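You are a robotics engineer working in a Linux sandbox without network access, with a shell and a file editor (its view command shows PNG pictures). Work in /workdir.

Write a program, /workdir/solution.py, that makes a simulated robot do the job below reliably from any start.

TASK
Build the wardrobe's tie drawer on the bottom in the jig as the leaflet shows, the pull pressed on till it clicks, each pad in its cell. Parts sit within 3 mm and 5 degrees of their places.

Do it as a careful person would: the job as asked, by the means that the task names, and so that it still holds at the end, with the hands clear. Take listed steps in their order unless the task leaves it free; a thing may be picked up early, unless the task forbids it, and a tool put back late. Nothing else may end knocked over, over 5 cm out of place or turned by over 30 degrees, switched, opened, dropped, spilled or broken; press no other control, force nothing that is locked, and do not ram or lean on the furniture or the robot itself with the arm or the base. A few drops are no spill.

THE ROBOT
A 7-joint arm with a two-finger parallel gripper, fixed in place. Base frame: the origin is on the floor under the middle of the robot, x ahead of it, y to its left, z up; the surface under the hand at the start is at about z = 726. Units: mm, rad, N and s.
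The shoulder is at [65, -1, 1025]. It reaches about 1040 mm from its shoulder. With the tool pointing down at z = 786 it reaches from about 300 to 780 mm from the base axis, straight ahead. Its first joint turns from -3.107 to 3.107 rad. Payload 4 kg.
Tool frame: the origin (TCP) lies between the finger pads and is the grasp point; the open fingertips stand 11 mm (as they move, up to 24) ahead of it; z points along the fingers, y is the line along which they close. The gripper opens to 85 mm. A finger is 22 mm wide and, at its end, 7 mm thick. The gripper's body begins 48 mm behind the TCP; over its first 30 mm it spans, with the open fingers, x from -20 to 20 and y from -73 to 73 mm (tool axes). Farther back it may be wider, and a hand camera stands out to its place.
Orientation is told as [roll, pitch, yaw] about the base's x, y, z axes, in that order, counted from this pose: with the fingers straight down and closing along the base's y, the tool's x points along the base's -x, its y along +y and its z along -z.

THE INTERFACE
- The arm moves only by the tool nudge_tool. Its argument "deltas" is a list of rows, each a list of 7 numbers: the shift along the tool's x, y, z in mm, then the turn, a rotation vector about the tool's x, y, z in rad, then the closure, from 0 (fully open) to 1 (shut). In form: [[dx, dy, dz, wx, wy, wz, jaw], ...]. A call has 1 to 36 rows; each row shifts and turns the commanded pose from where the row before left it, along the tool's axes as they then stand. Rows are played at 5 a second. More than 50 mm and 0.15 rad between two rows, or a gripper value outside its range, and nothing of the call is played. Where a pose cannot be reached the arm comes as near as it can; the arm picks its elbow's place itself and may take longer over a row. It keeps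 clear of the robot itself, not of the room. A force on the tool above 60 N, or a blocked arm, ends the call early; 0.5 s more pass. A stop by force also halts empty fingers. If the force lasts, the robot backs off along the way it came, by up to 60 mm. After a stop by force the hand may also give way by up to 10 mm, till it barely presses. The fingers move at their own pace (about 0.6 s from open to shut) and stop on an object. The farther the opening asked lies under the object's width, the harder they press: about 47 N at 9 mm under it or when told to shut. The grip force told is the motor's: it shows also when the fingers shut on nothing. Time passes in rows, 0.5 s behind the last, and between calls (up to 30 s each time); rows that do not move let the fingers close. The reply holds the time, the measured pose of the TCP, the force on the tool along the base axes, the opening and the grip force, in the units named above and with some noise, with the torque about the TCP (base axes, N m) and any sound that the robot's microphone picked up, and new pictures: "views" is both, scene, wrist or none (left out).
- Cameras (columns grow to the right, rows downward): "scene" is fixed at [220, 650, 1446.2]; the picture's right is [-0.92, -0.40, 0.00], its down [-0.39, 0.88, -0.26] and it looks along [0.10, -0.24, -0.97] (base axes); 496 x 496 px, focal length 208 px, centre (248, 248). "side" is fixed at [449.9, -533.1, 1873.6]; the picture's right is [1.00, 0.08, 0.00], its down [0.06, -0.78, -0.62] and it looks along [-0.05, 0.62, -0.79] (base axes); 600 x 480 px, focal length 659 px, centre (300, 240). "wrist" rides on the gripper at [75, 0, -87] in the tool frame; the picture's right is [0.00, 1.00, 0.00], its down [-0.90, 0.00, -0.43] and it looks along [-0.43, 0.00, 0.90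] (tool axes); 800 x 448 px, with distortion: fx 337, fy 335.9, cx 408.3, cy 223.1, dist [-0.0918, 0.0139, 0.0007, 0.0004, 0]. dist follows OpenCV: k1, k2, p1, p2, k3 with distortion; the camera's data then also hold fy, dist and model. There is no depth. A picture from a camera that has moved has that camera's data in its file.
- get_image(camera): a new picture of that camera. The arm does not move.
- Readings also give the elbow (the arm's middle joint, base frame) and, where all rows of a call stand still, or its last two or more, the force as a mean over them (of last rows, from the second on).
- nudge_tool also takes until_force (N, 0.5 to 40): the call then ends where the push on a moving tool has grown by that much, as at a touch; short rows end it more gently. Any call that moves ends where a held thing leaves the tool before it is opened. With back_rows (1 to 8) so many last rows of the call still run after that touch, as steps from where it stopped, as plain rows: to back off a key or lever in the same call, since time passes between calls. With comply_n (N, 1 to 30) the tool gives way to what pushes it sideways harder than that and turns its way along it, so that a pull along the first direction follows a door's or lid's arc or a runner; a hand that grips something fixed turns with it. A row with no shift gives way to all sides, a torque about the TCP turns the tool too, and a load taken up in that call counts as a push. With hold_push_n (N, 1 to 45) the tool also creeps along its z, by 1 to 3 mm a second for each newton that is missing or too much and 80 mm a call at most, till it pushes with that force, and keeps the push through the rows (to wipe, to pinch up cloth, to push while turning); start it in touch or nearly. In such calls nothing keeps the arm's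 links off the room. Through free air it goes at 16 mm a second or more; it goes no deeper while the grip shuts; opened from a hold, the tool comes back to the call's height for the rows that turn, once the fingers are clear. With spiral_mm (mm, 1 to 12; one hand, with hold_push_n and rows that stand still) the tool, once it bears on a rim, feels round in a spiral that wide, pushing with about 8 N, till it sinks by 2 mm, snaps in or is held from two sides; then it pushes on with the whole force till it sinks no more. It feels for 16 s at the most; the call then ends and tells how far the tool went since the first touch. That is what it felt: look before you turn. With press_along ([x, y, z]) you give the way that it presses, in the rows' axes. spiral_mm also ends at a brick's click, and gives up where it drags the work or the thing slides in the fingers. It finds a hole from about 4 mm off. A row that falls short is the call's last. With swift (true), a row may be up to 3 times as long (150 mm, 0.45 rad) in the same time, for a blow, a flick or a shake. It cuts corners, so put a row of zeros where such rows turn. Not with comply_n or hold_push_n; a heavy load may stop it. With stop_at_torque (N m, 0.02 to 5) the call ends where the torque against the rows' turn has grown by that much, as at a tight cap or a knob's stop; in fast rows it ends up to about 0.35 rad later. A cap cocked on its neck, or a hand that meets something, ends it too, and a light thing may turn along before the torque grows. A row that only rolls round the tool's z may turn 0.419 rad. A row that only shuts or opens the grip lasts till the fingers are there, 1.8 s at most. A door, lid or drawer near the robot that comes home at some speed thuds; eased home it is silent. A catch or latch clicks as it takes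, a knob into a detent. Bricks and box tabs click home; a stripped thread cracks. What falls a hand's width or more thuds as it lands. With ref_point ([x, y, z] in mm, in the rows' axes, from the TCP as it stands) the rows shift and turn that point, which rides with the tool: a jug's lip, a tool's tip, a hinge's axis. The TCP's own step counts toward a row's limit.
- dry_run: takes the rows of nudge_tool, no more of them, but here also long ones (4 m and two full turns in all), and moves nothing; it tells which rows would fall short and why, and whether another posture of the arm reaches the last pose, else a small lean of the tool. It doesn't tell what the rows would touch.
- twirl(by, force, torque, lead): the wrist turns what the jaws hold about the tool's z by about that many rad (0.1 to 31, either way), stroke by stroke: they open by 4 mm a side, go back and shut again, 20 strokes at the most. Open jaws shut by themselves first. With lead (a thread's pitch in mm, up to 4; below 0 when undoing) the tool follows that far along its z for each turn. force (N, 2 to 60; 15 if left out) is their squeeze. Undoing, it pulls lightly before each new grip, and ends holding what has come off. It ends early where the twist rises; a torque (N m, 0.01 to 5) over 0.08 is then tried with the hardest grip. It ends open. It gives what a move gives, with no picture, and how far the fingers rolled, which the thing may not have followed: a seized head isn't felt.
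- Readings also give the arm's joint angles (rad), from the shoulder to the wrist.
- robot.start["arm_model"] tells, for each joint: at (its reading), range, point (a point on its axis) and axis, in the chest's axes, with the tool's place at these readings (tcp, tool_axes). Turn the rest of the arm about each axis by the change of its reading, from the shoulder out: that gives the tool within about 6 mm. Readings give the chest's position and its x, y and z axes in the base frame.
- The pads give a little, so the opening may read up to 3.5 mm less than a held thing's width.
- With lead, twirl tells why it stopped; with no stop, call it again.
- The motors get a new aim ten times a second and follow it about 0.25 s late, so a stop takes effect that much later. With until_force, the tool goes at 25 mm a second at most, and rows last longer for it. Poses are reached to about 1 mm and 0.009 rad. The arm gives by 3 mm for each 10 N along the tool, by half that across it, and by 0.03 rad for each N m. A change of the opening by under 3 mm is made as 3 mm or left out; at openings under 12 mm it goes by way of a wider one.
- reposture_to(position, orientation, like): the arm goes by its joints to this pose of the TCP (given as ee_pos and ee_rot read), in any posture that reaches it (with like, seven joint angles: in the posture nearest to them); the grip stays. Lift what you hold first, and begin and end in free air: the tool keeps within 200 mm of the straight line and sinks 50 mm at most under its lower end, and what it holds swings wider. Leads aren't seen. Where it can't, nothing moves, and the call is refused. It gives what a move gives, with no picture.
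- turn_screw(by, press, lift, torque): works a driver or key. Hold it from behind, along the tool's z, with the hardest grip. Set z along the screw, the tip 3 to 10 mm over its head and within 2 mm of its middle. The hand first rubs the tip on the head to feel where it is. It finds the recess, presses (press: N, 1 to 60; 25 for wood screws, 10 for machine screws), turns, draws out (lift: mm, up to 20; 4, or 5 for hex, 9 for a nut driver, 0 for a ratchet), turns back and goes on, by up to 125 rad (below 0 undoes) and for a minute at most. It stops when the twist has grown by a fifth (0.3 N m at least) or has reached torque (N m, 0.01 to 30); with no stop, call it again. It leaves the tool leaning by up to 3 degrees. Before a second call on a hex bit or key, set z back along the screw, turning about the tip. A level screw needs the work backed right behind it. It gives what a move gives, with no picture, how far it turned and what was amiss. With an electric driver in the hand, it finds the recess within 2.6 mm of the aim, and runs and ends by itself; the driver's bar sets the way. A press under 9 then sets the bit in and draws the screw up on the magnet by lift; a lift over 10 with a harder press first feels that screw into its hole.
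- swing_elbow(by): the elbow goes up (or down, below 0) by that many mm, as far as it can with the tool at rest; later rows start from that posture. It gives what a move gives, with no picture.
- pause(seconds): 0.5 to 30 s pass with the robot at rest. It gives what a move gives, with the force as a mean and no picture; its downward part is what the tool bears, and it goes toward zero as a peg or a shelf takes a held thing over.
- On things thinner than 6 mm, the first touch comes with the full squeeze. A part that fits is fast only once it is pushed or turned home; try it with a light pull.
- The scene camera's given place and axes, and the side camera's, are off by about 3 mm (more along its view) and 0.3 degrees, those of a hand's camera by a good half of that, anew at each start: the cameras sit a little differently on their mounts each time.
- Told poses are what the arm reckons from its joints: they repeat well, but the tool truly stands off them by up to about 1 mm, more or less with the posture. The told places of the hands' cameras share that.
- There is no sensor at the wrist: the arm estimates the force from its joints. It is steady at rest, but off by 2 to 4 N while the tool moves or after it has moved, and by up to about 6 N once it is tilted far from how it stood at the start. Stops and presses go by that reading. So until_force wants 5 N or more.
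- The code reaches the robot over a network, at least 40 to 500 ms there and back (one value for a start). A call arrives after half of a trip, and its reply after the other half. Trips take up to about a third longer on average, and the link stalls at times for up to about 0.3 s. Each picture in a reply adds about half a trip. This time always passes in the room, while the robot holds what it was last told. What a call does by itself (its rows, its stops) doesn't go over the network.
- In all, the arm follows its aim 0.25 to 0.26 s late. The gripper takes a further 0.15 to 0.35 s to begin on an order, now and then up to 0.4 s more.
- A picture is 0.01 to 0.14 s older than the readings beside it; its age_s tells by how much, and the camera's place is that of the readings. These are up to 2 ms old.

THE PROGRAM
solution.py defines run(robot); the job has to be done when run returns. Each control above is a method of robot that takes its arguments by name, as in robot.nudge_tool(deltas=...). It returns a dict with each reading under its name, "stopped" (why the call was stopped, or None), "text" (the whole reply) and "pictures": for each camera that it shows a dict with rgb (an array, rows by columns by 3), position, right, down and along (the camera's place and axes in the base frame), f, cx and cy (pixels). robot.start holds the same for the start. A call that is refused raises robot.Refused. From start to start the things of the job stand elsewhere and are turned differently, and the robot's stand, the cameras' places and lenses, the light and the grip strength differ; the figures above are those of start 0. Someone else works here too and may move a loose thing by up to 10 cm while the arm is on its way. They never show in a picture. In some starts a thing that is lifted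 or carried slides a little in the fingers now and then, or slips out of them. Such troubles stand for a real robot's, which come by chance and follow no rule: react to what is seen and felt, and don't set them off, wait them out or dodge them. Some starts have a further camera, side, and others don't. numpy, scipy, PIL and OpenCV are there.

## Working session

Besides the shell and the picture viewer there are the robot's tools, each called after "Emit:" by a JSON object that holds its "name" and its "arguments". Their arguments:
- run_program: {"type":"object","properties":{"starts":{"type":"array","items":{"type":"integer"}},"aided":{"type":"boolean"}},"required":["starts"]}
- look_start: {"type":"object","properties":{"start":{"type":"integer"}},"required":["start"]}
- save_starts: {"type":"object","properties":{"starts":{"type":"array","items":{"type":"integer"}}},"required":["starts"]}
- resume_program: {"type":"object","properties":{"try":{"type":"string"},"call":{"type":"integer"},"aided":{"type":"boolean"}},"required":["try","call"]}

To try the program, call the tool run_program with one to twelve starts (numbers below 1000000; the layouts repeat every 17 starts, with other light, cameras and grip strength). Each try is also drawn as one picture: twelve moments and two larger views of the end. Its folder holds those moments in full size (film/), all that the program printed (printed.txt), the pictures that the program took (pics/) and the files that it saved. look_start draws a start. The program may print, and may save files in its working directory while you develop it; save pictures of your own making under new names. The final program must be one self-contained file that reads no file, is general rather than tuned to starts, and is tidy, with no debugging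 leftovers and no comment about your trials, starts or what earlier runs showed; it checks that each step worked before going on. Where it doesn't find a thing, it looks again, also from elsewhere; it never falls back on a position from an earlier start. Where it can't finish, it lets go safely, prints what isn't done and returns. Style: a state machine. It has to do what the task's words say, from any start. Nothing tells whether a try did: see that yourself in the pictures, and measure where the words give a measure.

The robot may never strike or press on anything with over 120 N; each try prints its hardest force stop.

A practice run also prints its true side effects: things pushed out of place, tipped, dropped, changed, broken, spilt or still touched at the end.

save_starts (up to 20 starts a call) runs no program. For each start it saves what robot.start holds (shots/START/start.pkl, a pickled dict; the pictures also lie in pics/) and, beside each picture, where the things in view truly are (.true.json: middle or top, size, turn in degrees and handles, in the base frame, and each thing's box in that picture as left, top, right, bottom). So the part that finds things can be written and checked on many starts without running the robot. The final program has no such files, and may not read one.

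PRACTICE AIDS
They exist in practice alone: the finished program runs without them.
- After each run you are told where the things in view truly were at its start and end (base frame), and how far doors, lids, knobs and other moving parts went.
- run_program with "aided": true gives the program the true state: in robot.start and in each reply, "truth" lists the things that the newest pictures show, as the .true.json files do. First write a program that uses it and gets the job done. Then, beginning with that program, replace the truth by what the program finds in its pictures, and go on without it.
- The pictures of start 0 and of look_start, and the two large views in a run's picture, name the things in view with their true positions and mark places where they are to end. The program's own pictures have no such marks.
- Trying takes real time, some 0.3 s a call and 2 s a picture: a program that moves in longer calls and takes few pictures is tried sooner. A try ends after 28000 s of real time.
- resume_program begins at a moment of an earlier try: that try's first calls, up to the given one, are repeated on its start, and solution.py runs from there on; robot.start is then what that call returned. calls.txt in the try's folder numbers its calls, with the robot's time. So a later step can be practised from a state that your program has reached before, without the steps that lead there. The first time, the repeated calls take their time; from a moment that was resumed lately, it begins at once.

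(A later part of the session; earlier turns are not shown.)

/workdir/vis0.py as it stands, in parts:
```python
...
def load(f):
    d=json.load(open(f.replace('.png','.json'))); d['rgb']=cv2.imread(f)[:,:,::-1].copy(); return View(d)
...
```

Emit:
{"name": "run_program", "arguments": {"starts": [160,161,162,163,164,165,166,167,168,169,170,171]}}

```text
start 160: the program ran to its end; ended at 670 s after 406 calls; force stops 0; side effects: none; picture: runs/031_start160/film.png
truly, at the start (base frame, mm): drawer side middle [251.0, 548.0, 755.0], turned -45.0 degrees; drawer side middle [216.0, 583.0, 755.0], turned 135.0 degrees; beech drawer back middle [180.0, 619.0, 759.0], turned -135.0 degrees; walnut drawer front middle [145.0, 654.0, 765.0], turned -135.0 degrees; long divider middle [534.0, 265.0, 753.0], turned 45.0 degrees; long divider middle [555.0, 244.0, 753.0], turned 45.0 degrees; short divider middle [576.0, 223.0, 753.0], turned 45.0 degrees; short divider middle [598.0, 202.0, 753.0], turned 45.0 degrees; short divider middle [619.0, 180.0, 753.0], turned 45.0 degrees; watch cushion middle [659.0, 115.0, 737.0], turned 135.0 degrees; watch cushion middle [569.0, 43.0, 737.0], turned 174.0 degrees; watch cushion middle [673.0, 377.0, 737.0], turned -24.0 degrees; ring pad middle [773.0, 193.0, 735.0], turned 44.0 degrees; ring pad middle [796.0, 388.0, 735.0], turned 13.0 degrees; edge pull middle [446.0, 594.0, 725.0], turned 7.0 degrees; drawer bottom middle [396.0, 403.0, 736.0], turned -45.0 degrees
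truly, at the end (base frame, mm): drawer side middle [312.0, 488.0, 761.0], turned -45.0 degrees; drawer side middle [481.0, 318.0, 761.0], turned 135.0 degrees; beech drawer back middle [465.0, 471.0, 765.0], turned 135.0 degrees; walnut drawer front middle [328.0, 336.0, 771.0], turned -45.0 degrees; long divider middle [374.0, 381.0, 759.0], turned 135.0 degrees; long divider middle [418.0, 425.0, 759.0], turned 135.0 degrees; short divider middle [355.0, 445.0, 759.0], turned 45.0 degrees; short divider middle [396.0, 403.0, 759.0], turned 45.0 degrees; short divider middle [437.0, 361.0, 759.0], turned 45.0 degrees; watch cushion middle [332.0, 380.0, 758.0], turned 134.0 degrees; watch cushion middle [372.0, 338.0, 758.0], turned -135.0 degrees; watch cushion middle [290.0, 422.0, 758.0], turned -47.0 degrees; ring pad middle [458.0, 342.0, 756.0], turned -45.0 degrees; ring pad middle [502.0, 385.0, 756.0], turned -48.0 degrees; edge pull middle [321.0, 329.0, 796.0], turned -45.0 degrees; drawer bottom middle [396.0, 403.0, 736.0], turned -45.0 degrees
The drawer is built.

start 161: the program ran to its end; ended at 628 s after 386 calls; force stops 0; side effects: none; picture: runs/031_start161/film.png
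truly, at the start (base frame, mm): drawer side middle [415.0, 210.0, 755.0], turned -90.0 degrees; drawer side middle [415.0, 260.0, 755.0], turned 90.0 degrees; beech drawer back middle [415.0, 310.0, 759.0], turned -180.0 degrees; walnut drawer front middle [415.0, 360.0, 765.0], turned -180.0 degrees; long divider middle [415.0, -190.0, 753.0], turned 0.0 degrees; long divider middle [415.0, -220.0, 753.0], turned 0.0 degrees; short divider middle [415.0, -250.0, 753.0], turned 0.0 degrees; short divider middle [415.0, -280.0, 753.0], turned 0.0 degrees; short divider middle [415.0, -310.0, 753.0], turned 0.0 degrees; watch cushion middle [300.0, -417.0, 737.0], turned 37.0 degrees; watch cushion middle [253.0, -122.0, 737.0], turned -40.0 degrees; watch cushion middle [408.0, -428.0, 737.0], turned 81.0 degrees; ring pad middle [579.0, -431.0, 735.0], turned 154.0 degrees; ring pad middle [593.0, 72.0, 735.0], turned 74.0 degrees; edge pull middle [572.0, -294.0, 725.0], turned 46.0 degrees; shelf pin pack middle [315.0, -565.0, 733.0], turned -4.0 degrees
truly, at the end (base frame, mm): drawer side middle [415.0, 125.0, 761.0], turned -90.0 degrees; drawer side middle [416.0, -115.0, 761.0], turned 90.0 degrees; beech drawer back middle [512.0, 5.0, 765.0], turned 90.0 degrees; walnut drawer front middle [319.0, 5.0, 771.0], turned -90.0 degrees; long divider middle [384.0, 5.0, 759.0], turned 90.0 degrees; long divider middle [446.0, 5.0, 759.0], turned 90.0 degrees; short divider middle [415.0, 64.0, 759.0], turned 0.0 degrees; short divider middle [415.0, 5.0, 759.0], turned 0.0 degrees; short divider middle [416.0, -53.0, 759.0], turned 0.0 degrees; watch cushion middle [354.0, 34.0, 758.0], turned 90.0 degrees; watch cushion middle [353.0, -24.0, 758.0],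 turned 1.0 degrees; watch cushion middle [353.0, 93.0, 758.0], turned 90.0 degrees; ring pad middle [477.0, -82.0, 756.0], turned -91.0 degrees; ring pad middle [415.0, -83.0, 756.0], turned -90.0 degrees; edge pull middle [310.0, 5.0, 796.0], turned -90.0 degrees; drawer bottom middle [415.0, 5.0, 736.0], turned -90.0 degrees
The drawer is built.

start 162: the program ran to its end; ended at 660 s after 406 calls; force stops 0; side effects: none; picture: runs/031_start162/film.png
truly, at the start (base frame, mm): drawer side middle [465.0, 310.0, 755.0], turned -90.0 degrees; drawer side middle [465.0, 360.0, 755.0], turned 90.0 degrees; beech drawer back middle [518.0, 275.0, 744.0], turned -2.0 degrees; walnut drawer front middle [465.0, 460.0, 765.0], turned -180.0 degrees; long divider middle [465.0, -90.0, 753.0], turned 0.0 degrees; long divider middle [465.0, -120.0, 753.0], turned 0.0 degrees; short divider middle [465.0, -150.0, 753.0], turned 0.0 degrees; short divider middle [465.0, -180.0, 753.0], turned 0.0 degrees; short divider middle [465.0, -210.0, 753.0], turned 0.0 degrees; watch cushion middle [357.0, -315.0, 737.0], turned -82.0 degrees; watch cushion middle [473.0, -333.0, 737.0], turned -176.0 degrees; watch cushion middle [625.0, -178.0, 737.0], turned -170.0 degrees; ring pad middle [611.0, -355.0, 735.0], turned 154.0 degrees; ring pad middle [643.0, 27.0, 735.0], turned 63.0 degrees; edge pull middle [635.0, 183.0, 725.0], turned 75.0 degrees; drawer bottom middle [465.0, 105.0, 736.0], turned -90.0 degrees
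truly, at the end (base frame, mm): drawer side middle [466.0, 226.0, 761.0], turned -90.0 degrees; drawer side middle [465.0, -15.0, 761.0], turned 90.0 degrees; beech drawer back middle [562.0, 105.0, 765.0], turned 90.0 degrees; walnut drawer front middle [370.0, 106.0, 771.0], turned -90.0 degrees; long divider middle [434.0, 105.0, 759.0], turned 90.0 degrees; long divider middle [496.0, 105.0, 759.0], turned 90.0 degrees; short divider middle [466.0, 164.0, 759.0], turned 0.0 degrees; short divider middle [465.0, 106.0, 759.0], turned 0.0 degrees; short divider middle [465.0, 47.0, 759.0], turned 0.0 degrees; watch cushion middle [403.0, 76.0, 758.0], turned 0.0 degrees; watch cushion middle [403.0, 134.0, 758.0], turned 180.0 degrees; watch cushion middle [402.0, 193.0, 758.0], turned -179.0 degrees; ring pad middle [465.0, 17.0, 756.0], turned -91.0 degrees; ring pad middle [527.0, 18.0, 756.0], turned 89.0 degrees; edge pull middle [361.0, 106.0, 796.0], turned -90.0 degrees; drawer bottom middle [465.0, 105.0, 736.0], turned -90.0 degrees
The drawer is built.

start 163: the program ran to its end; ended at 820 s after 471 calls; force stops 0; side effects: none; picture: runs/031_start163/film.png
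truly, at the start (base frame, mm): drawer side middle [415.0, 260.0, 755.0], turned -90.0 degrees; drawer side middle [415.0, 310.0, 755.0], turned 90.0 degrees; beech drawer back middle [415.0, 360.0, 759.0], turned -180.0 degrees; walnut drawer front middle [415.0, 410.0, 765.0], turned -180.0 degrees; long divider middle [415.0, -140.0, 753.0], turned 0.0 degrees; long divider middle [415.0, -170.0, 753.0], turned 0.0 degrees; short divider middle [415.0, -200.0, 753.0], turned 0.0 degrees; short divider middle [415.0, -230.0, 753.0], turned 0.0 degrees; short divider middle [415.0, -260.0, 753.0], turned 0.0 degrees; watch cushion middle [392.0, -405.0, 737.0], turned -85.0 degrees; watch cushion middle [291.0, -326.0, 737.0], turned -122.0 degrees; watch cushion middle [693.0, -178.0, 737.0], turned -15.0 degrees; ring pad middle [507.0, -340.0, 735.0], turned -138.0 degrees; ring pad middle [590.0, -147.0, 735.0], turned -51.0 degrees; edge pull middle [583.0, 278.0, 725.0], turned -140.0 degrees; drawer bottom middle [415.0, 55.0, 736.0], turned -90.0 degrees
truly, at the end (base frame, mm): drawer side middle [415.0, 175.0, 761.0], turned -90.0 degrees; drawer side middle [415.0, -65.0, 761.0], turned 90.0 degrees; beech drawer back middle [511.0, 56.0, 765.0], turned 90.0 degrees; walnut drawer front middle [319.0, 55.0, 771.0], turned -90.0 degrees; long divider middle [384.0, 55.0, 759.0], turned 90.0 degrees; long divider middle [446.0, 56.0, 759.0], turned 90.0 degrees; short divider middle [416.0, 114.0, 759.0], turned 0.0 degrees; short divider middle [416.0, 56.0, 759.0], turned 0.0 degrees; short divider middle [415.0, -3.0, 759.0], turned 0.0 degrees; watch cushion middle [354.0, 85.0, 758.0], turned 0.0 degrees; watch cushion middle [353.0, 26.0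, 758.0], turned -90.0 degrees; watch cushion middle [351.0, 143.0, 758.0], turned 91.0 degrees; ring pad middle [415.0, -33.0, 756.0], turned -90.0 degrees; ring pad middle [477.0, -32.0, 756.0], turned -89.0 degrees; edge pull middle [310.0, 55.0, 796.0], turned -90.0 degrees; drawer bottom middle [415.0, 55.0, 736.0], turned -90.0 degrees
left side: the hand was stopped on its way (stopped in row 7: the held thing left the tool; the commanded pose is now the measured one)
pull: the fingers did not get it
near ring pad: the hand was stopped on its way (stopped in row 7: the held thing left the tool; the commanded pose is now the measured one)
The drawer is built.

start 164: the program ran to its end; ended at 734 s after 433 calls; force stops 0; side effects: none; picture: runs/031_start164/film.png
truly, at the start (base frame, mm): drawer side middle [145.0, 583.0, 755.0], turned -45.0 degrees; drawer side middle [110.0, 619.0, 755.0], turned 135.0 degrees; beech drawer back middle [74.0, 654.0, 759.0], turned -135.0 degrees; walnut drawer front middle [39.0, 689.0, 765.0], turned -135.0 degrees; long divider middle [428.0, 301.0, 753.0], turned 45.0 degrees; long divider middle [449.0, 279.0, 753.0], turned 45.0 degrees; short divider middle [470.0, 258.0, 753.0], turned 45.0 degrees; short divider middle [491.0, 237.0, 753.0], turned 45.0 degrees; short divider middle [513.0, 216.0, 753.0], turned 45.0 degrees; watch cushion middle [479.0, 65.0, 737.0], turned -141.0 degrees; watch cushion middle [553.0, 167.0, 737.0], turned 96.0 degrees; watch cushion middle [626.0, 355.0, 737.0], turned -42.0 degrees; ring pad middle [590.0, 33.0, 735.0], turned 140.0 degrees; ring pad middle [279.0, 675.0, 735.0], turned -127.0 degrees; edge pull middle [407.0, 565.0, 725.0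], turned 81.0 degrees; drawer bottom middle [290.0, 438.0, 736.0], turned -45.0 degrees
truly, at the end (base frame, mm): drawer side middle [205.0, 524.0, 761.0], turned -45.0 degrees; drawer side middle [375.0, 354.0, 761.0], turned 135.0 degrees; beech drawer back middle [358.0, 507.0, 765.0], turned 135.0 degrees; walnut drawer front middle [222.0, 371.0, 771.0], turned -45.0 degrees; long divider middle [268.0, 417.0, 759.0], turned 135.0 degrees; long divider middle [312.0, 461.0, 759.0], turned 135.0 degrees; short divider middle [249.0, 480.0, 759.0], turned 45.0 degrees; short divider middle [290.0, 439.0, 759.0], turned 45.0 degrees; short divider middle [331.0, 397.0, 759.0], turned 45.0 degrees; watch cushion middle [267.0, 374.0, 758.0], turned -135.0 degrees; watch cushion middle [225.0, 415.0, 758.0], turned 134.0 degrees; watch cushion middle [184.0, 457.0, 758.0], turned -44.0 degrees; ring pad middle [352.0, 376.0, 756.0], turned -44.0 degrees; ring pad middle [395.0, 420.0, 756.0], turned 135.0 degrees; edge pull middle [216.0, 364.0, 796.0], turned -45.0 degrees; drawer bottom middle [290.0, 438.0, 736.0], turned -45.0 degrees
The drawer is built.

start 165: the program ran to its end; ended at 965 s after 531 calls; force stops 0; side effects: none; picture: runs/031_start165/film.png
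truly, at the start (base frame, mm): drawer side middle [415.0, 260.0, 755.0], turned -90.0 degrees; drawer side middle [415.0, 310.0, 755.0], turned 90.0 degrees; beech drawer back middle [510.0, 447.0, 744.0], turned 5.0 degrees; walnut drawer front middle [415.0, 410.0, 765.0], turned -180.0 degrees; long divider middle [415.0, -140.0, 753.0], turned 0.0 degrees; long divider middle [415.0, -170.0, 753.0], turned 0.0 degrees; short divider middle [415.0, -200.0, 753.0], turned 0.0 degrees; short divider middle [415.0, -230.0, 753.0], turned 0.0 degrees; short divider middle [415.0, -260.0, 753.0], turned 0.0 degrees; watch cushion middle [274.0, -235.0, 737.0], turned -100.0 degrees; watch cushion middle [405.0, -350.0, 737.0], turned -83.0 degrees; watch cushion middle [507.0, -383.0, 737.0], turned 11.0 degrees; ring pad middle [681.0, -219.0, 735.0], turned -110.0 degrees; ring pad middle [584.0, 71.0, 735.0], turned -31.0 degrees; edge pull middle [563.0, 266.0, 725.0], turned 126.0 degrees; green wax tin middle [430.0, -510.0, 732.0], turned -90.0 degrees
truly, at the end (base frame, mm): drawer side middle [415.0, 175.0, 761.0], turned -90.0 degrees; drawer side middle [415.0, -65.0, 761.0], turned 90.0 degrees; beech drawer back middle [511.0, 55.0, 765.0], turned 90.0 degrees; walnut drawer front middle [319.0, 54.0, 771.0], turned -90.0 degrees; long divider middle [384.0, 55.0, 759.0], turned 90.0 degrees; long divider middle [446.0, 55.0, 759.0], turned 90.0 degrees; short divider middle [415.0, 113.0, 759.0], turned 0.0 degrees; short divider middle [415.0, 54.0, 759.0], turned 0.0 degrees; short divider middle [415.0, -4.0, 759.0], turned 0.0 degrees; watch cushion middle [353.0, 26.0, 758.0], turned -90.0 degrees; watch cushion middle [354.0, 86.0, 758.0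], turned 0.0 degrees; watch cushion middle [354.0, 144.0, 758.0], turned 89.0 degrees; ring pad middle [477.0, -33.0, 756.0], turned -90.0 degrees; ring pad middle [414.0, -33.0, 756.0], turned -90.0 degrees; edge pull middle [310.0, 54.0, 796.0], turned -90.0 degrees; drawer bottom middle [415.0, 55.0, 736.0], turned -90.0 degrees
The drawer is built.

start 166: the program ran to its end; ended at 713 s after 398 calls; force stops 0; side effects: none; picture: runs/031_start166/film.png
truly, at the start (base frame, mm): drawer side middle [465.0, 210.0, 755.0], turned -90.0 degrees; drawer side middle [465.0, 260.0, 755.0], turned 90.0 degrees; beech drawer back middle [465.0, 310.0, 759.0], turned -180.0 degrees; walnut drawer front middle [465.0, 360.0, 765.0], turned -180.0 degrees; long divider middle [465.0, -190.0, 753.0], turned 0.0 degrees; long divider middle [465.0, -220.0, 753.0], turned 0.0 degrees; short divider middle [465.0, -250.0, 753.0], turned 0.0 degrees; short divider middle [465.0, -280.0, 753.0], turned 0.0 degrees; short divider middle [465.0, -310.0, 753.0], turned 0.0 degrees; watch cushion middle [518.0, -488.0, 737.0], turned -9.0 degrees; watch cushion middle [634.0, -294.0, 737.0], turned 91.0 degrees; watch cushion middle [355.0, -382.0, 737.0], turned -137.0 degrees; ring pad middle [754.0, -272.0, 735.0], turned 17.0 degrees; ring pad middle [655.0, -180.0, 735.0], turned -109.0 degrees; edge pull middle [645.0, 41.0, 725.0], turned -98.0 degrees; green wax tin middle [480.0, -560.0, 732.0], turned -90.0 degrees
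truly, at the end (base frame, mm): drawer side middle [466.0, 125.0, 761.0], turned -90.0 degrees; drawer side middle [466.0, -115.0, 761.0], turned 90.0 degrees; beech drawer back middle [562.0, 4.0, 765.0], turned 90.0 degrees; walnut drawer front middle [369.0, 5.0, 771.0], turned -90.0 degrees; long divider middle [435.0, 5.0, 759.0], turned 90.0 degrees; long divider middle [497.0, 5.0, 759.0], turned 90.0 degrees; short divider middle [465.0, 64.0, 759.0], turned 0.0 degrees; short divider middle [466.0, 4.0, 759.0], turned 0.0 degrees; short divider middle [466.0, -54.0, 759.0], turned 0.0 degrees; watch cushion middle [403.0, -24.0, 758.0], turned 0.0 degrees; watch cushion middle [403.0, 93.0, 758.0], turned 90.0 degrees; watch cushion middle [402.0, 35.0, 758.0], turned -91.0 degrees; ring pad middle [527.0, -83.0, 756.0], turned -90.0 degrees; ring pad middle [465.0, -83.0, 756.0], turned -90.0 degrees; edge pull middle [360.0, 5.0, 796.0], turned -90.0 degrees; drawer bottom middle [465.0, 5.0, 736.0], turned -90.0 degrees
The drawer is built.

start 167: the program ran to its end; ended at 1671 s after 814 calls; force stops 0; side effects: none; picture: runs/031_start167/film.png
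truly, at the start (base frame, mm): drawer side middle [286.0, 513.0, 755.0], turned -45.0 degrees; drawer side middle [251.0, 548.0, 755.0], turned 135.0 degrees; beech drawer back middle [216.0, 583.0, 759.0], turned -135.0 degrees; walnut drawer front middle [180.0, 619.0, 765.0], turned -135.0 degrees; long divider middle [569.0, 230.0, 753.0], turned 45.0 degrees; long divider middle [590.0, 209.0, 753.0], turned 45.0 degrees; short divider middle [612.0, 187.0, 753.0], turned 45.0 degrees; short divider middle [633.0, 166.0, 753.0], turned 45.0 degrees; short divider middle [654.0, 145.0, 753.0], turned 45.0 degrees; watch cushion middle [761.0, 144.0, 737.0], turned 1.0 degrees; watch cushion middle [610.0, -5.0, 737.0], turned 84.0 degrees; watch cushion middle [821.0, 370.0, 737.0], turned 173.0 degrees; ring pad middle [779.0, 22.0, 735.0], turned -75.0 degrees; ring pad middle [596.0, 443.0, 735.0], turned 90.0 degrees; edge pull middle [372.0, 643.0, 725.0], turned -13.0 degrees; drawer bottom middle [431.0, 368.0, 736.0], turned -45.0 degrees
truly, at the end (base frame, mm): drawer side middle [340.0, 455.0, 776.0], turned -46.0 degrees; drawer side middle [514.0, 284.0, 766.0], turned 137.0 degrees; beech drawer back middle [495.0, 439.0, 765.0], turned 135.0 degrees; walnut drawer front middle [181.0, 620.0, 765.0], turned -135.0 degrees; long divider middle [569.0, 230.0, 753.0], turned 45.0 degrees; long divider middle [590.0, 209.0, 753.0], turned 45.0 degrees; short divider middle [612.0, 187.0, 753.0], turned 45.0 degrees; short divider middle [633.0, 166.0, 753.0], turned 45.0 degrees; short divider middle [654.0, 145.0, 753.0], turned 45.0 degrees; watch cushion middle [761.0, 144.0, 737.0], turned 1.0 degrees; watch cushion middle [610.0, -5.0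, 737.0], turned 84.0 degrees; watch cushion middle [821.0, 370.0, 737.0], turned 173.0 degrees; ring pad middle [779.0, 22.0, 735.0], turned -75.0 degrees; ring pad middle [596.0, 443.0, 735.0], turned 90.0 degrees; edge pull middle [372.0, 643.0, 725.0], turned -13.0 degrees; drawer bottom middle [431.0, 368.0, 736.0], turned -45.0 degrees
back: the hand was stopped on its way (stopped in row 3: the held thing left the tool; the commanded pose is now the measured one)
back: the fingers did not get it
back: the fingers did not get it
back: the fingers did not get it
back: the fingers did not get it
front: it does not stand anywhere
front: it does not enter its joints
front: it does not enter its joints
front: it does not enter its joints
front: it does not enter its joints
Not done: front, near long divider, far long divider, left short divider, middle short divider, right short divider, pull, left watch cushion, middle watch cushion, right watch cushion, near ring pad, far ring pad, left side

start 168: the program ran to its end; ended at 867 s after 434 calls; force stops 0; side effects: none; picture: runs/031_start168/film.png
truly, at the start (base frame, mm): drawer side middle [180.0, 619.0, 755.0], turned -45.0 degrees; drawer side middle [145.0, 654.0, 755.0], turned 135.0 degrees; beech drawer back middle [110.0, 689.0, 759.0], turned -135.0 degrees; walnut drawer front middle [74.0, 725.0, 765.0], turned -135.0 degrees; long divider middle [463.0, 336.0, 753.0], turned 45.0 degrees; long divider middle [484.0, 315.0, 753.0], turned 45.0 degrees; short divider middle [506.0, 293.0, 753.0], turned 45.0 degrees; short divider middle [527.0, 272.0, 753.0], turned 45.0 degrees; short divider middle [548.0, 251.0, 753.0], turned 45.0 degrees; watch cushion middle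 [423.0, 170.0, 737.0], turned -9.0 degrees; watch cushion middle [680.0, 314.0, 737.0], turned -154.0 degrees; watch cushion middle [735.0, 507.0, 737.0], turned 43.0 degrees; ring pad middle [672.0, 205.0, 735.0], turned -78.0 degrees; ring pad middle [565.0, 477.0, 735.0], turned -67.0 degrees; edge pull middle [374.0, 677.0, 725.0], turned -47.0 degrees; drawer bottom middle [325.0, 474.0, 736.0], turned -45.0 degrees
truly, at the end (base frame, mm): drawer side middle [240.0, 559.0, 761.0], turned -45.0 degrees; drawer side middle [410.0, 390.0, 761.0], turned 135.0 degrees; beech drawer back middle [393.0, 543.0, 765.0], turned 135.0 degrees; walnut drawer front middle [257.0, 406.0, 771.0], turned -45.0 degrees; long divider middle [303.0, 453.0, 759.0], turned 135.0 degrees; long divider middle [347.0, 497.0, 759.0], turned 135.0 degrees; short divider middle [284.0, 516.0, 759.0], turned 45.0 degrees; short divider middle [325.0, 475.0, 759.0], turned 45.0 degrees; short divider middle [367.0, 434.0, 759.0], turned 45.0 degrees; watch cushion middle [303.0, 408.0, 758.0], turned 45.0 degrees; watch cushion middle [261.0, 449.0, 758.0], turned -135.0 degrees; watch cushion middle [220.0, 491.0, 758.0], turned 44.0 degrees; ring pad middle [387.0, 411.0, 756.0], turned -45.0 degrees; ring pad middle [432.0, 455.0, 756.0], turned -45.0 degrees; edge pull middle [251.0, 399.0, 796.0], turned -45.0 degrees; drawer bottom middle [325.0, 474.0, 736.0], turned -45.0 degrees
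right side: the hand was stopped on its way (stopped in row 13: the held thing left the tool; the commanded pose is now the measured one)
The drawer is built.

start 169: the program ran to its end; ended at 726 s after 436 calls; force stops 0; side effects: none; picture: runs/031_start169/film.png
truly, at the start (base frame, mm): drawer side middle [180.0, 619.0, 755.0], turned -45.0 degrees; drawer side middle [145.0, 654.0, 755.0], turned 135.0 degrees; beech drawer back middle [5.0, 786.0, 744.0], turned 72.0 degrees; walnut drawer front middle [74.0, 725.0, 765.0], turned -135.0 degrees; long divider middle [463.0, 336.0, 753.0], turned 45.0 degrees; long divider middle [484.0, 315.0, 753.0], turned 45.0 degrees; short divider middle [506.0, 293.0, 753.0], turned 45.0 degrees; short divider middle [527.0, 272.0, 753.0], turned 45.0 degrees; short divider middle [548.0, 251.0, 753.0], turned 45.0 degrees; watch cushion middle [685.0, 308.0, 737.0], turned -60.0 degrees; watch cushion middle [643.0, 221.0, 737.0], turned 124.0 degrees; watch cushion middle [643.0, 420.0, 737.0], turned -136.0 degrees; ring pad middle [576.0, 160.0, 735.0], turned -138.0 degrees; ring pad middle [313.0, 248.0, 735.0], turned 155.0 degrees; edge pull middle [393.0, 675.0, 725.0], turned -21.0 degrees; drawer bottom middle [325.0, 474.0, 736.0], turned -45.0 degrees
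truly, at the end (base frame, mm): drawer side middle [240.0, 559.0, 761.0], turned -45.0 degrees; drawer side middle [410.0, 390.0, 761.0], turned 135.0 degrees; beech drawer back middle [393.0, 543.0, 765.0], turned 135.0 degrees; walnut drawer front middle [257.0, 406.0, 771.0], turned -45.0 degrees; long divider middle [303.0, 453.0, 759.0], turned 135.0 degrees; long divider middle [347.0, 497.0, 759.0], turned 135.0 degrees; short divider middle [284.0, 516.0, 759.0], turned 45.0 degrees; short divider middle [325.0, 475.0, 759.0], turned 45.0 degrees; short divider middle [367.0, 434.0, 759.0], turned 45.0 degrees; watch cushion middle [260.0, 450.0, 758.0], turned -45.0 degrees; watch cushion middle [302.0, 409.0, 758.0], turned 135.0 degrees; watch cushion middle [219.0, 492.0, 758.0], turned -134.0 degrees; ring pad middle [388.0, 412.0, 756.0], turned -45.0 degrees; ring pad middle [432.0, 456.0, 756.0], turned 136.0 degrees; edge pull middle [251.0, 400.0, 796.0], turned -45.0 degrees; drawer bottom middle [325.0, 474.0, 736.0], turned -45.0 degrees
The drawer is built.

start 170: the program ran to its end; ended at 651 s after 401 calls; force stops 0; side effects: none; picture: runs/031_start170/film.png
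truly, at the start (base frame, mm): drawer side middle [145.0, 583.0, 755.0], turned -45.0 degrees; drawer side middle [110.0, 619.0, 755.0], turned 135.0 degrees; beech drawer back middle [260.0, 679.0, 744.0], turned 147.0 degrees; walnut drawer front middle [39.0, 689.0, 765.0], turned -135.0 degrees; long divider middle [428.0, 301.0, 753.0], turned 45.0 degrees; long divider middle [449.0, 279.0, 753.0], turned 45.0 degrees; short divider middle [470.0, 258.0, 753.0], turned 45.0 degrees; short divider middle [491.0, 237.0, 753.0], turned 45.0 degrees; short divider middle [513.0, 216.0, 753.0], turned 45.0 degrees; watch cushion middle [507.0, 12.0, 737.0], turned -122.0 degrees; watch cushion middle [525.0, 105.0, 737.0], turned -6.0 degrees; watch cushion middle [714.0, 248.0, 737.0], turned -123.0 degrees; ring pad middle [726.0, 412.0, 735.0], turned 148.0 degrees; ring pad middle [403.0, 559.0, 735.0], turned 112.0 degrees; edge pull middle [528.0, 388.0, 725.0], turned -153.0 degrees; drawer bottom middle [290.0, 438.0, 736.0], turned -45.0 degrees
truly, at the end (base frame, mm): drawer side middle [205.0, 523.0, 761.0], turned -45.0 degrees; drawer side middle [375.0, 353.0, 761.0], turned 135.0 degrees; beech drawer back middle [357.0, 507.0, 765.0], turned 135.0 degrees; walnut drawer front middle [222.0, 370.0, 771.0], turned -45.0 degrees; long divider middle [268.0, 417.0, 759.0], turned 135.0 degrees; long divider middle [312.0, 460.0, 759.0], turned 135.0 degrees; short divider middle [248.0, 480.0, 759.0], turned 45.0 degrees; short divider middle [289.0, 438.0, 759.0], turned 45.0 degrees; short divider middle [331.0, 398.0, 759.0], turned 45.0 degrees; watch cushion middle [266.0, 374.0, 758.0], turned -134.0 degrees; watch cushion middle [226.0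, 415.0, 758.0], turned 46.0 degrees; watch cushion middle [184.0, 457.0, 758.0], turned -135.0 degrees; ring pad middle [396.0, 420.0, 756.0], turned -45.0 degrees; ring pad middle [352.0, 376.0, 756.0], turned 134.0 degrees; edge pull middle [215.0, 364.0, 796.0], turned -45.0 degrees; drawer bottom middle [290.0, 438.0, 736.0], turned -45.0 degrees
The drawer is built.

start 171: the program ran to its end; ended at 806 s after 550 calls; force stops 2, the hardest at 74 N; side effects: none; picture: runs/031_start171/film.png
truly, at the start (base frame, mm): drawer side middle [415.0, 160.0, 755.0], turned -90.0 degrees; drawer side middle [415.0, 210.0, 755.0], turned 90.0 degrees; beech drawer back middle [415.0, 260.0, 759.0], turned -180.0 degrees; walnut drawer front middle [415.0, 310.0, 765.0], turned -180.0 degrees; long divider middle [415.0, -240.0, 753.0], turned 0.0 degrees; long divider middle [415.0, -270.0, 753.0], turned 0.0 degrees; short divider middle [415.0, -300.0, 753.0], turned 0.0 degrees; short divider middle [415.0, -330.0, 753.0], turned 0.0 degrees; short divider middle [415.0, -360.0, 753.0], turned 0.0 degrees; watch cushion middle [279.0, -360.0, 737.0], turned -9.0 degrees; watch cushion middle [293.0, -495.0, 737.0], turned -47.0 degrees; watch cushion middle [396.0, -504.0, 737.0], turned 36.0 degrees; ring pad middle [523.0, -426.0, 735.0], turned 90.0 degrees; ring pad middle [577.0, -296.0, 735.0], turned 88.0 degrees; edge pull middle [584.0, -44.0, 725.0], turned -95.0 degrees; drawer bottom middle [415.0, -45.0, 736.0], turned -90.0 degrees
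truly, at the end (base frame, mm): drawer side middle [415.0, 75.0, 761.0], turned -90.0 degrees; drawer side middle [416.0, -165.0, 761.0], turned 90.0 degrees; beech drawer back middle [511.0, -45.0, 765.0], turned 90.0 degrees; walnut drawer front middle [319.0, -45.0, 771.0], turned -90.0 degrees; long divider middle [384.0, -45.0, 759.0], turned -90.0 degrees; long divider middle [446.0, -45.0, 759.0], turned -90.0 degrees; short divider middle [415.0, 14.0, 759.0], turned 0.0 degrees; short divider middle [415.0, -45.0, 759.0], turned 0.0 degrees; short divider middle [415.0, -103.0, 759.0], turned 0.0 degrees; watch cushion middle [353.0, -74.0, 758.0], turned 89.0 degrees; watch cushion middle [353.0, -16.0, 758.0], turned 0.0 degrees; watch cushion middle [352.0, 44.0, 758.0], turned 90.0 degrees; ring pad middle [415.0, -132.0, 756.0], turned 90.0 degrees; ring pad middle [477.0, -133.0, 756.0], turned 91.0 degrees; edge pull middle [310.0, -45.0, 796.0], turned -90.0 degrees; drawer bottom middle [415.0, -45.0, 736.0], turned -90.0 degrees
pull: it does not click
The drawer is built.
```

View /workdir/runs/031_start167/film.png

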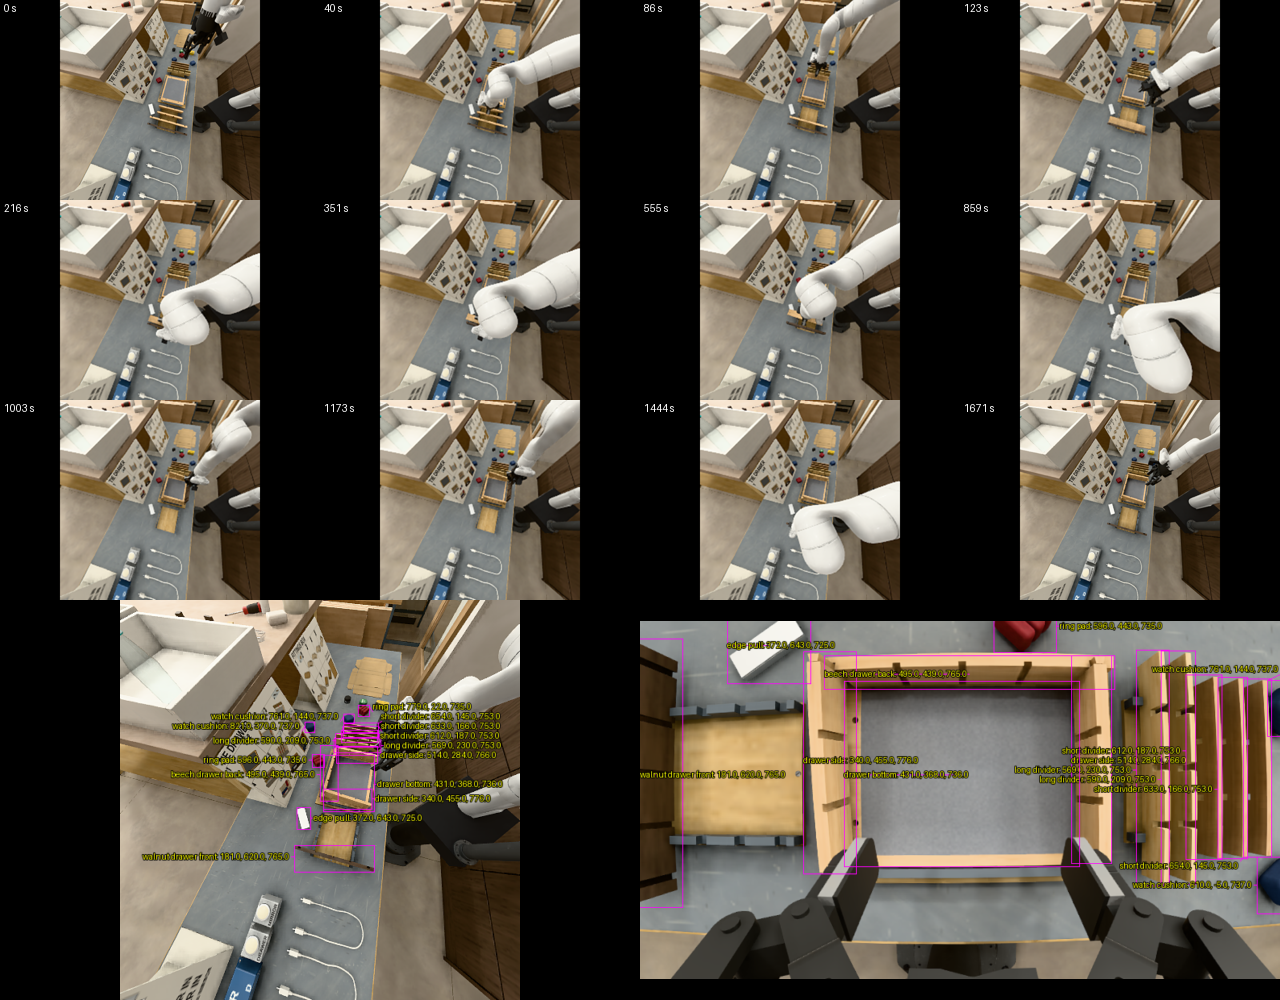

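```bash
cd /workdir; ls runs/031_start167/pics | head -5; ls runs/031_start167/pics | wc -l; sed -n '1,3p;62,135p' runs/031_start167/calls.txt | cut -c1-150; cat tmp/pm.py
```

```text
000_scene.json
000_scene.png
000_side.json
000_side.png
000_wrist.json
314
1 0.9 s nudge_tool
2 8.9 s reposture_to
3 9.7 s nudge_tool
62 100.5 s nudge_tool
63 103.5 s nudge_tool
64 104.7 s nudge_tool
65 106.5 s nudge_tool
66 107.7 s nudge_tool
67 108.5 s nudge_tool
68 110.0 s nudge_tool
69 111.2 s nudge_tool
70 112.0 s nudge_tool
71 113.6 s nudge_tool
72 114.6 s nudge_tool
73 116.2 s nudge_tool
74 119.1 s nudge_tool
75 120.6 s nudge_tool
76 122.5 s nudge_tool
77 124.4 s nudge_tool
78 146.6 s nudge_tool
79 150.7 s nudge_tool
80 153.7 s nudge_tool
81 155.2 s nudge_tool
82 158.8 s nudge_tool
83 160.3 s nudge_tool
84 162.2 s nudge_tool
85 163.8 s nudge_tool
86 181.6 s nudge_tool
87 185.8 s nudge_tool
88 190.2 s nudge_tool
89 191.8 s nudge_tool
90 195.2 s nudge_tool
91 196.7 s nudge_tool
92 198.6 s nudge_tool
93 200.4 s nudge_tool
94 216.0 s nudge_tool
95 220.0 s nudge_tool
96 223.0 s nudge_tool
97 224.4 s nudge_tool
98 227.8 s nudge_tool
99 229.3 s nudge_tool
100 231.2 s nudge_tool
101 233.1 s nudge_tool
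102 249.2 s nudge_tool
103 253.3 s nudge_tool
104 257.7 s nudge_tool
105 259.1 s nudge_tool
106 262.5 s nudge_tool
107 264.0 s nudge_tool
108 266.0 s nudge_tool
109 267.9 s nudge_tool
110 283.9 s nudge_tool
111 287.9 s nudge_tool
112 291.0 s nudge_tool
113 292.4 s nudge_tool
114 296.0 s nudge_tool
115 297.5 s nudge_tool
116 299.4 s nudge_tool
117 301.3 s nudge_tool
118 313.6 s nudge_tool
119 316.0 s nudge_tool
120 317.4 s nudge_tool
121 319.1 s nudge_tool
122 320.5 s nudge_tool
123 321.3 s nudge_tool
124 322.5 s nudge_tool
125 323.7 s nudge_tool
126 324.5 s nudge_tool
127 329.9 s nudge_tool
128 331.6 s nudge_tool
129 333.4 s nudge_tool
130 335.1 s nudge_tool
131 351.2 s nudge_tool
132 355.3 s nudge_tool
133 358.3 s nudge_tool
134 359.8 s nudge_tool
135 363.4 s nudge_tool
import sys,cv2,numpy as np
d,n,sc=sys.argv[1],int(sys.argv[2]),float(sys.argv[3]); L=[]
for k in sys.argv[4:]:
    im=cv2.imread(f'runs/{d}/pics/{int(k):03d}_wrist.png')[:,130:670]; im=cv2.resize(im,None,fx=sc,fy=sc,interpolation=cv2.INTER_AREA); cv2.putText(im,k,(4,14),0,.5,(0,255,255),1); L.append(im)
L+=[np.zeros_like(L[0])]*(-len(L)%n)
cv2.imwrite('tmp/m.png',np.vstack([np.hstack(L[i:i+n]) for i in range(0,len(L),n)]))
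```

```bash
cd /workdir; ls runs/031_start167/pics/*wrist.png | sed 's/.*pics.//; s/_wrist.png//' | tr '\n' ' ' | cut -c1-700; python tmp/pm.py 031_start167 6 0.42 $(ls runs/031_start167/pics/*wrist.png | sed 's/.*pics.//; s/_wrist.png//' | sed -n '18~4p' | head -24)
```

```text
000 004 005 007 008 009 011 012 013 015 016 021 024 047 048 053 056 078 079 084 087 091 093 094 095 097 104 105 106 107 115 116 117 118 124 126 127 128 134 136 137 138 144 145 146 148 159 160 161 163 169 170 171 172 178 179 180 181 187 188 189 190 200 201 202 203 213 214 215 216 226 227 228 229 240 241 242 243 259 263 266 302 303 304 305 306 307 308 310 311 312 313 314 315 316 317 319 320 321 322 323 324 325 326 327 329 330 331 332 333 337 338 339 340 341 343 344 345 362 367 369 383 404 415 435 449 470 498 502 504 518 533 548 564 574 584 610 614 616 632 647 665 686 701 717 741 745 747 760 778 795 813 831 846 874 
```

View /workdir/tmp/m.png

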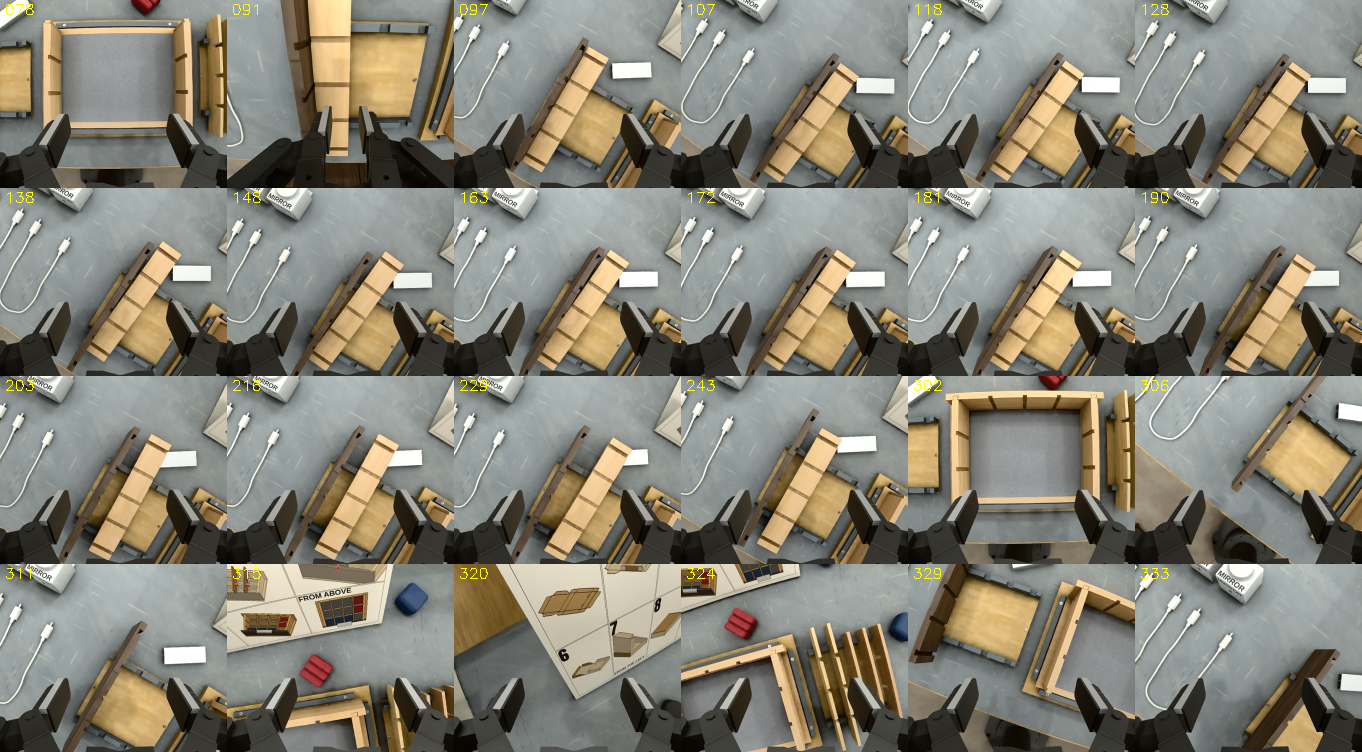

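```bash
cd /workdir; python tmp/pm.py 031_start167 5 0.5 303 344 345 362 367 369 383 404 415 435 449 470 498 502 504; python - <<'EOF'
import json
for k in (362,367,369,383,404,415,435,449,470,498):
    j=json.load(open(f'/workdir/runs/031_start167/pics/{k:03d}_wrist.json')); print(k,{a:b for a,b in j.items() if a in('position','clock','time','call')})
EOF
```

```text
362 {'position': [232.9, 671.4, 945.4]}
367 {'position': [233.7, 672.2, 884.3]}
369 {'position': [346.0, 351.8, 974.0]}
383 {'position': [346.2, 352.3, 974.6]}
404 {'position': [346.3, 352.6, 974.7]}
415 {'position': [346.3, 352.1, 981.6]}
435 {'position': [345.8, 352.9, 980.6]}
449 {'position': [345.4, 353.4, 990.6]}
470 {'position': [345.7, 353.9, 990.7]}
498 {'position': [235.3, 671.3, 945.1]}
```

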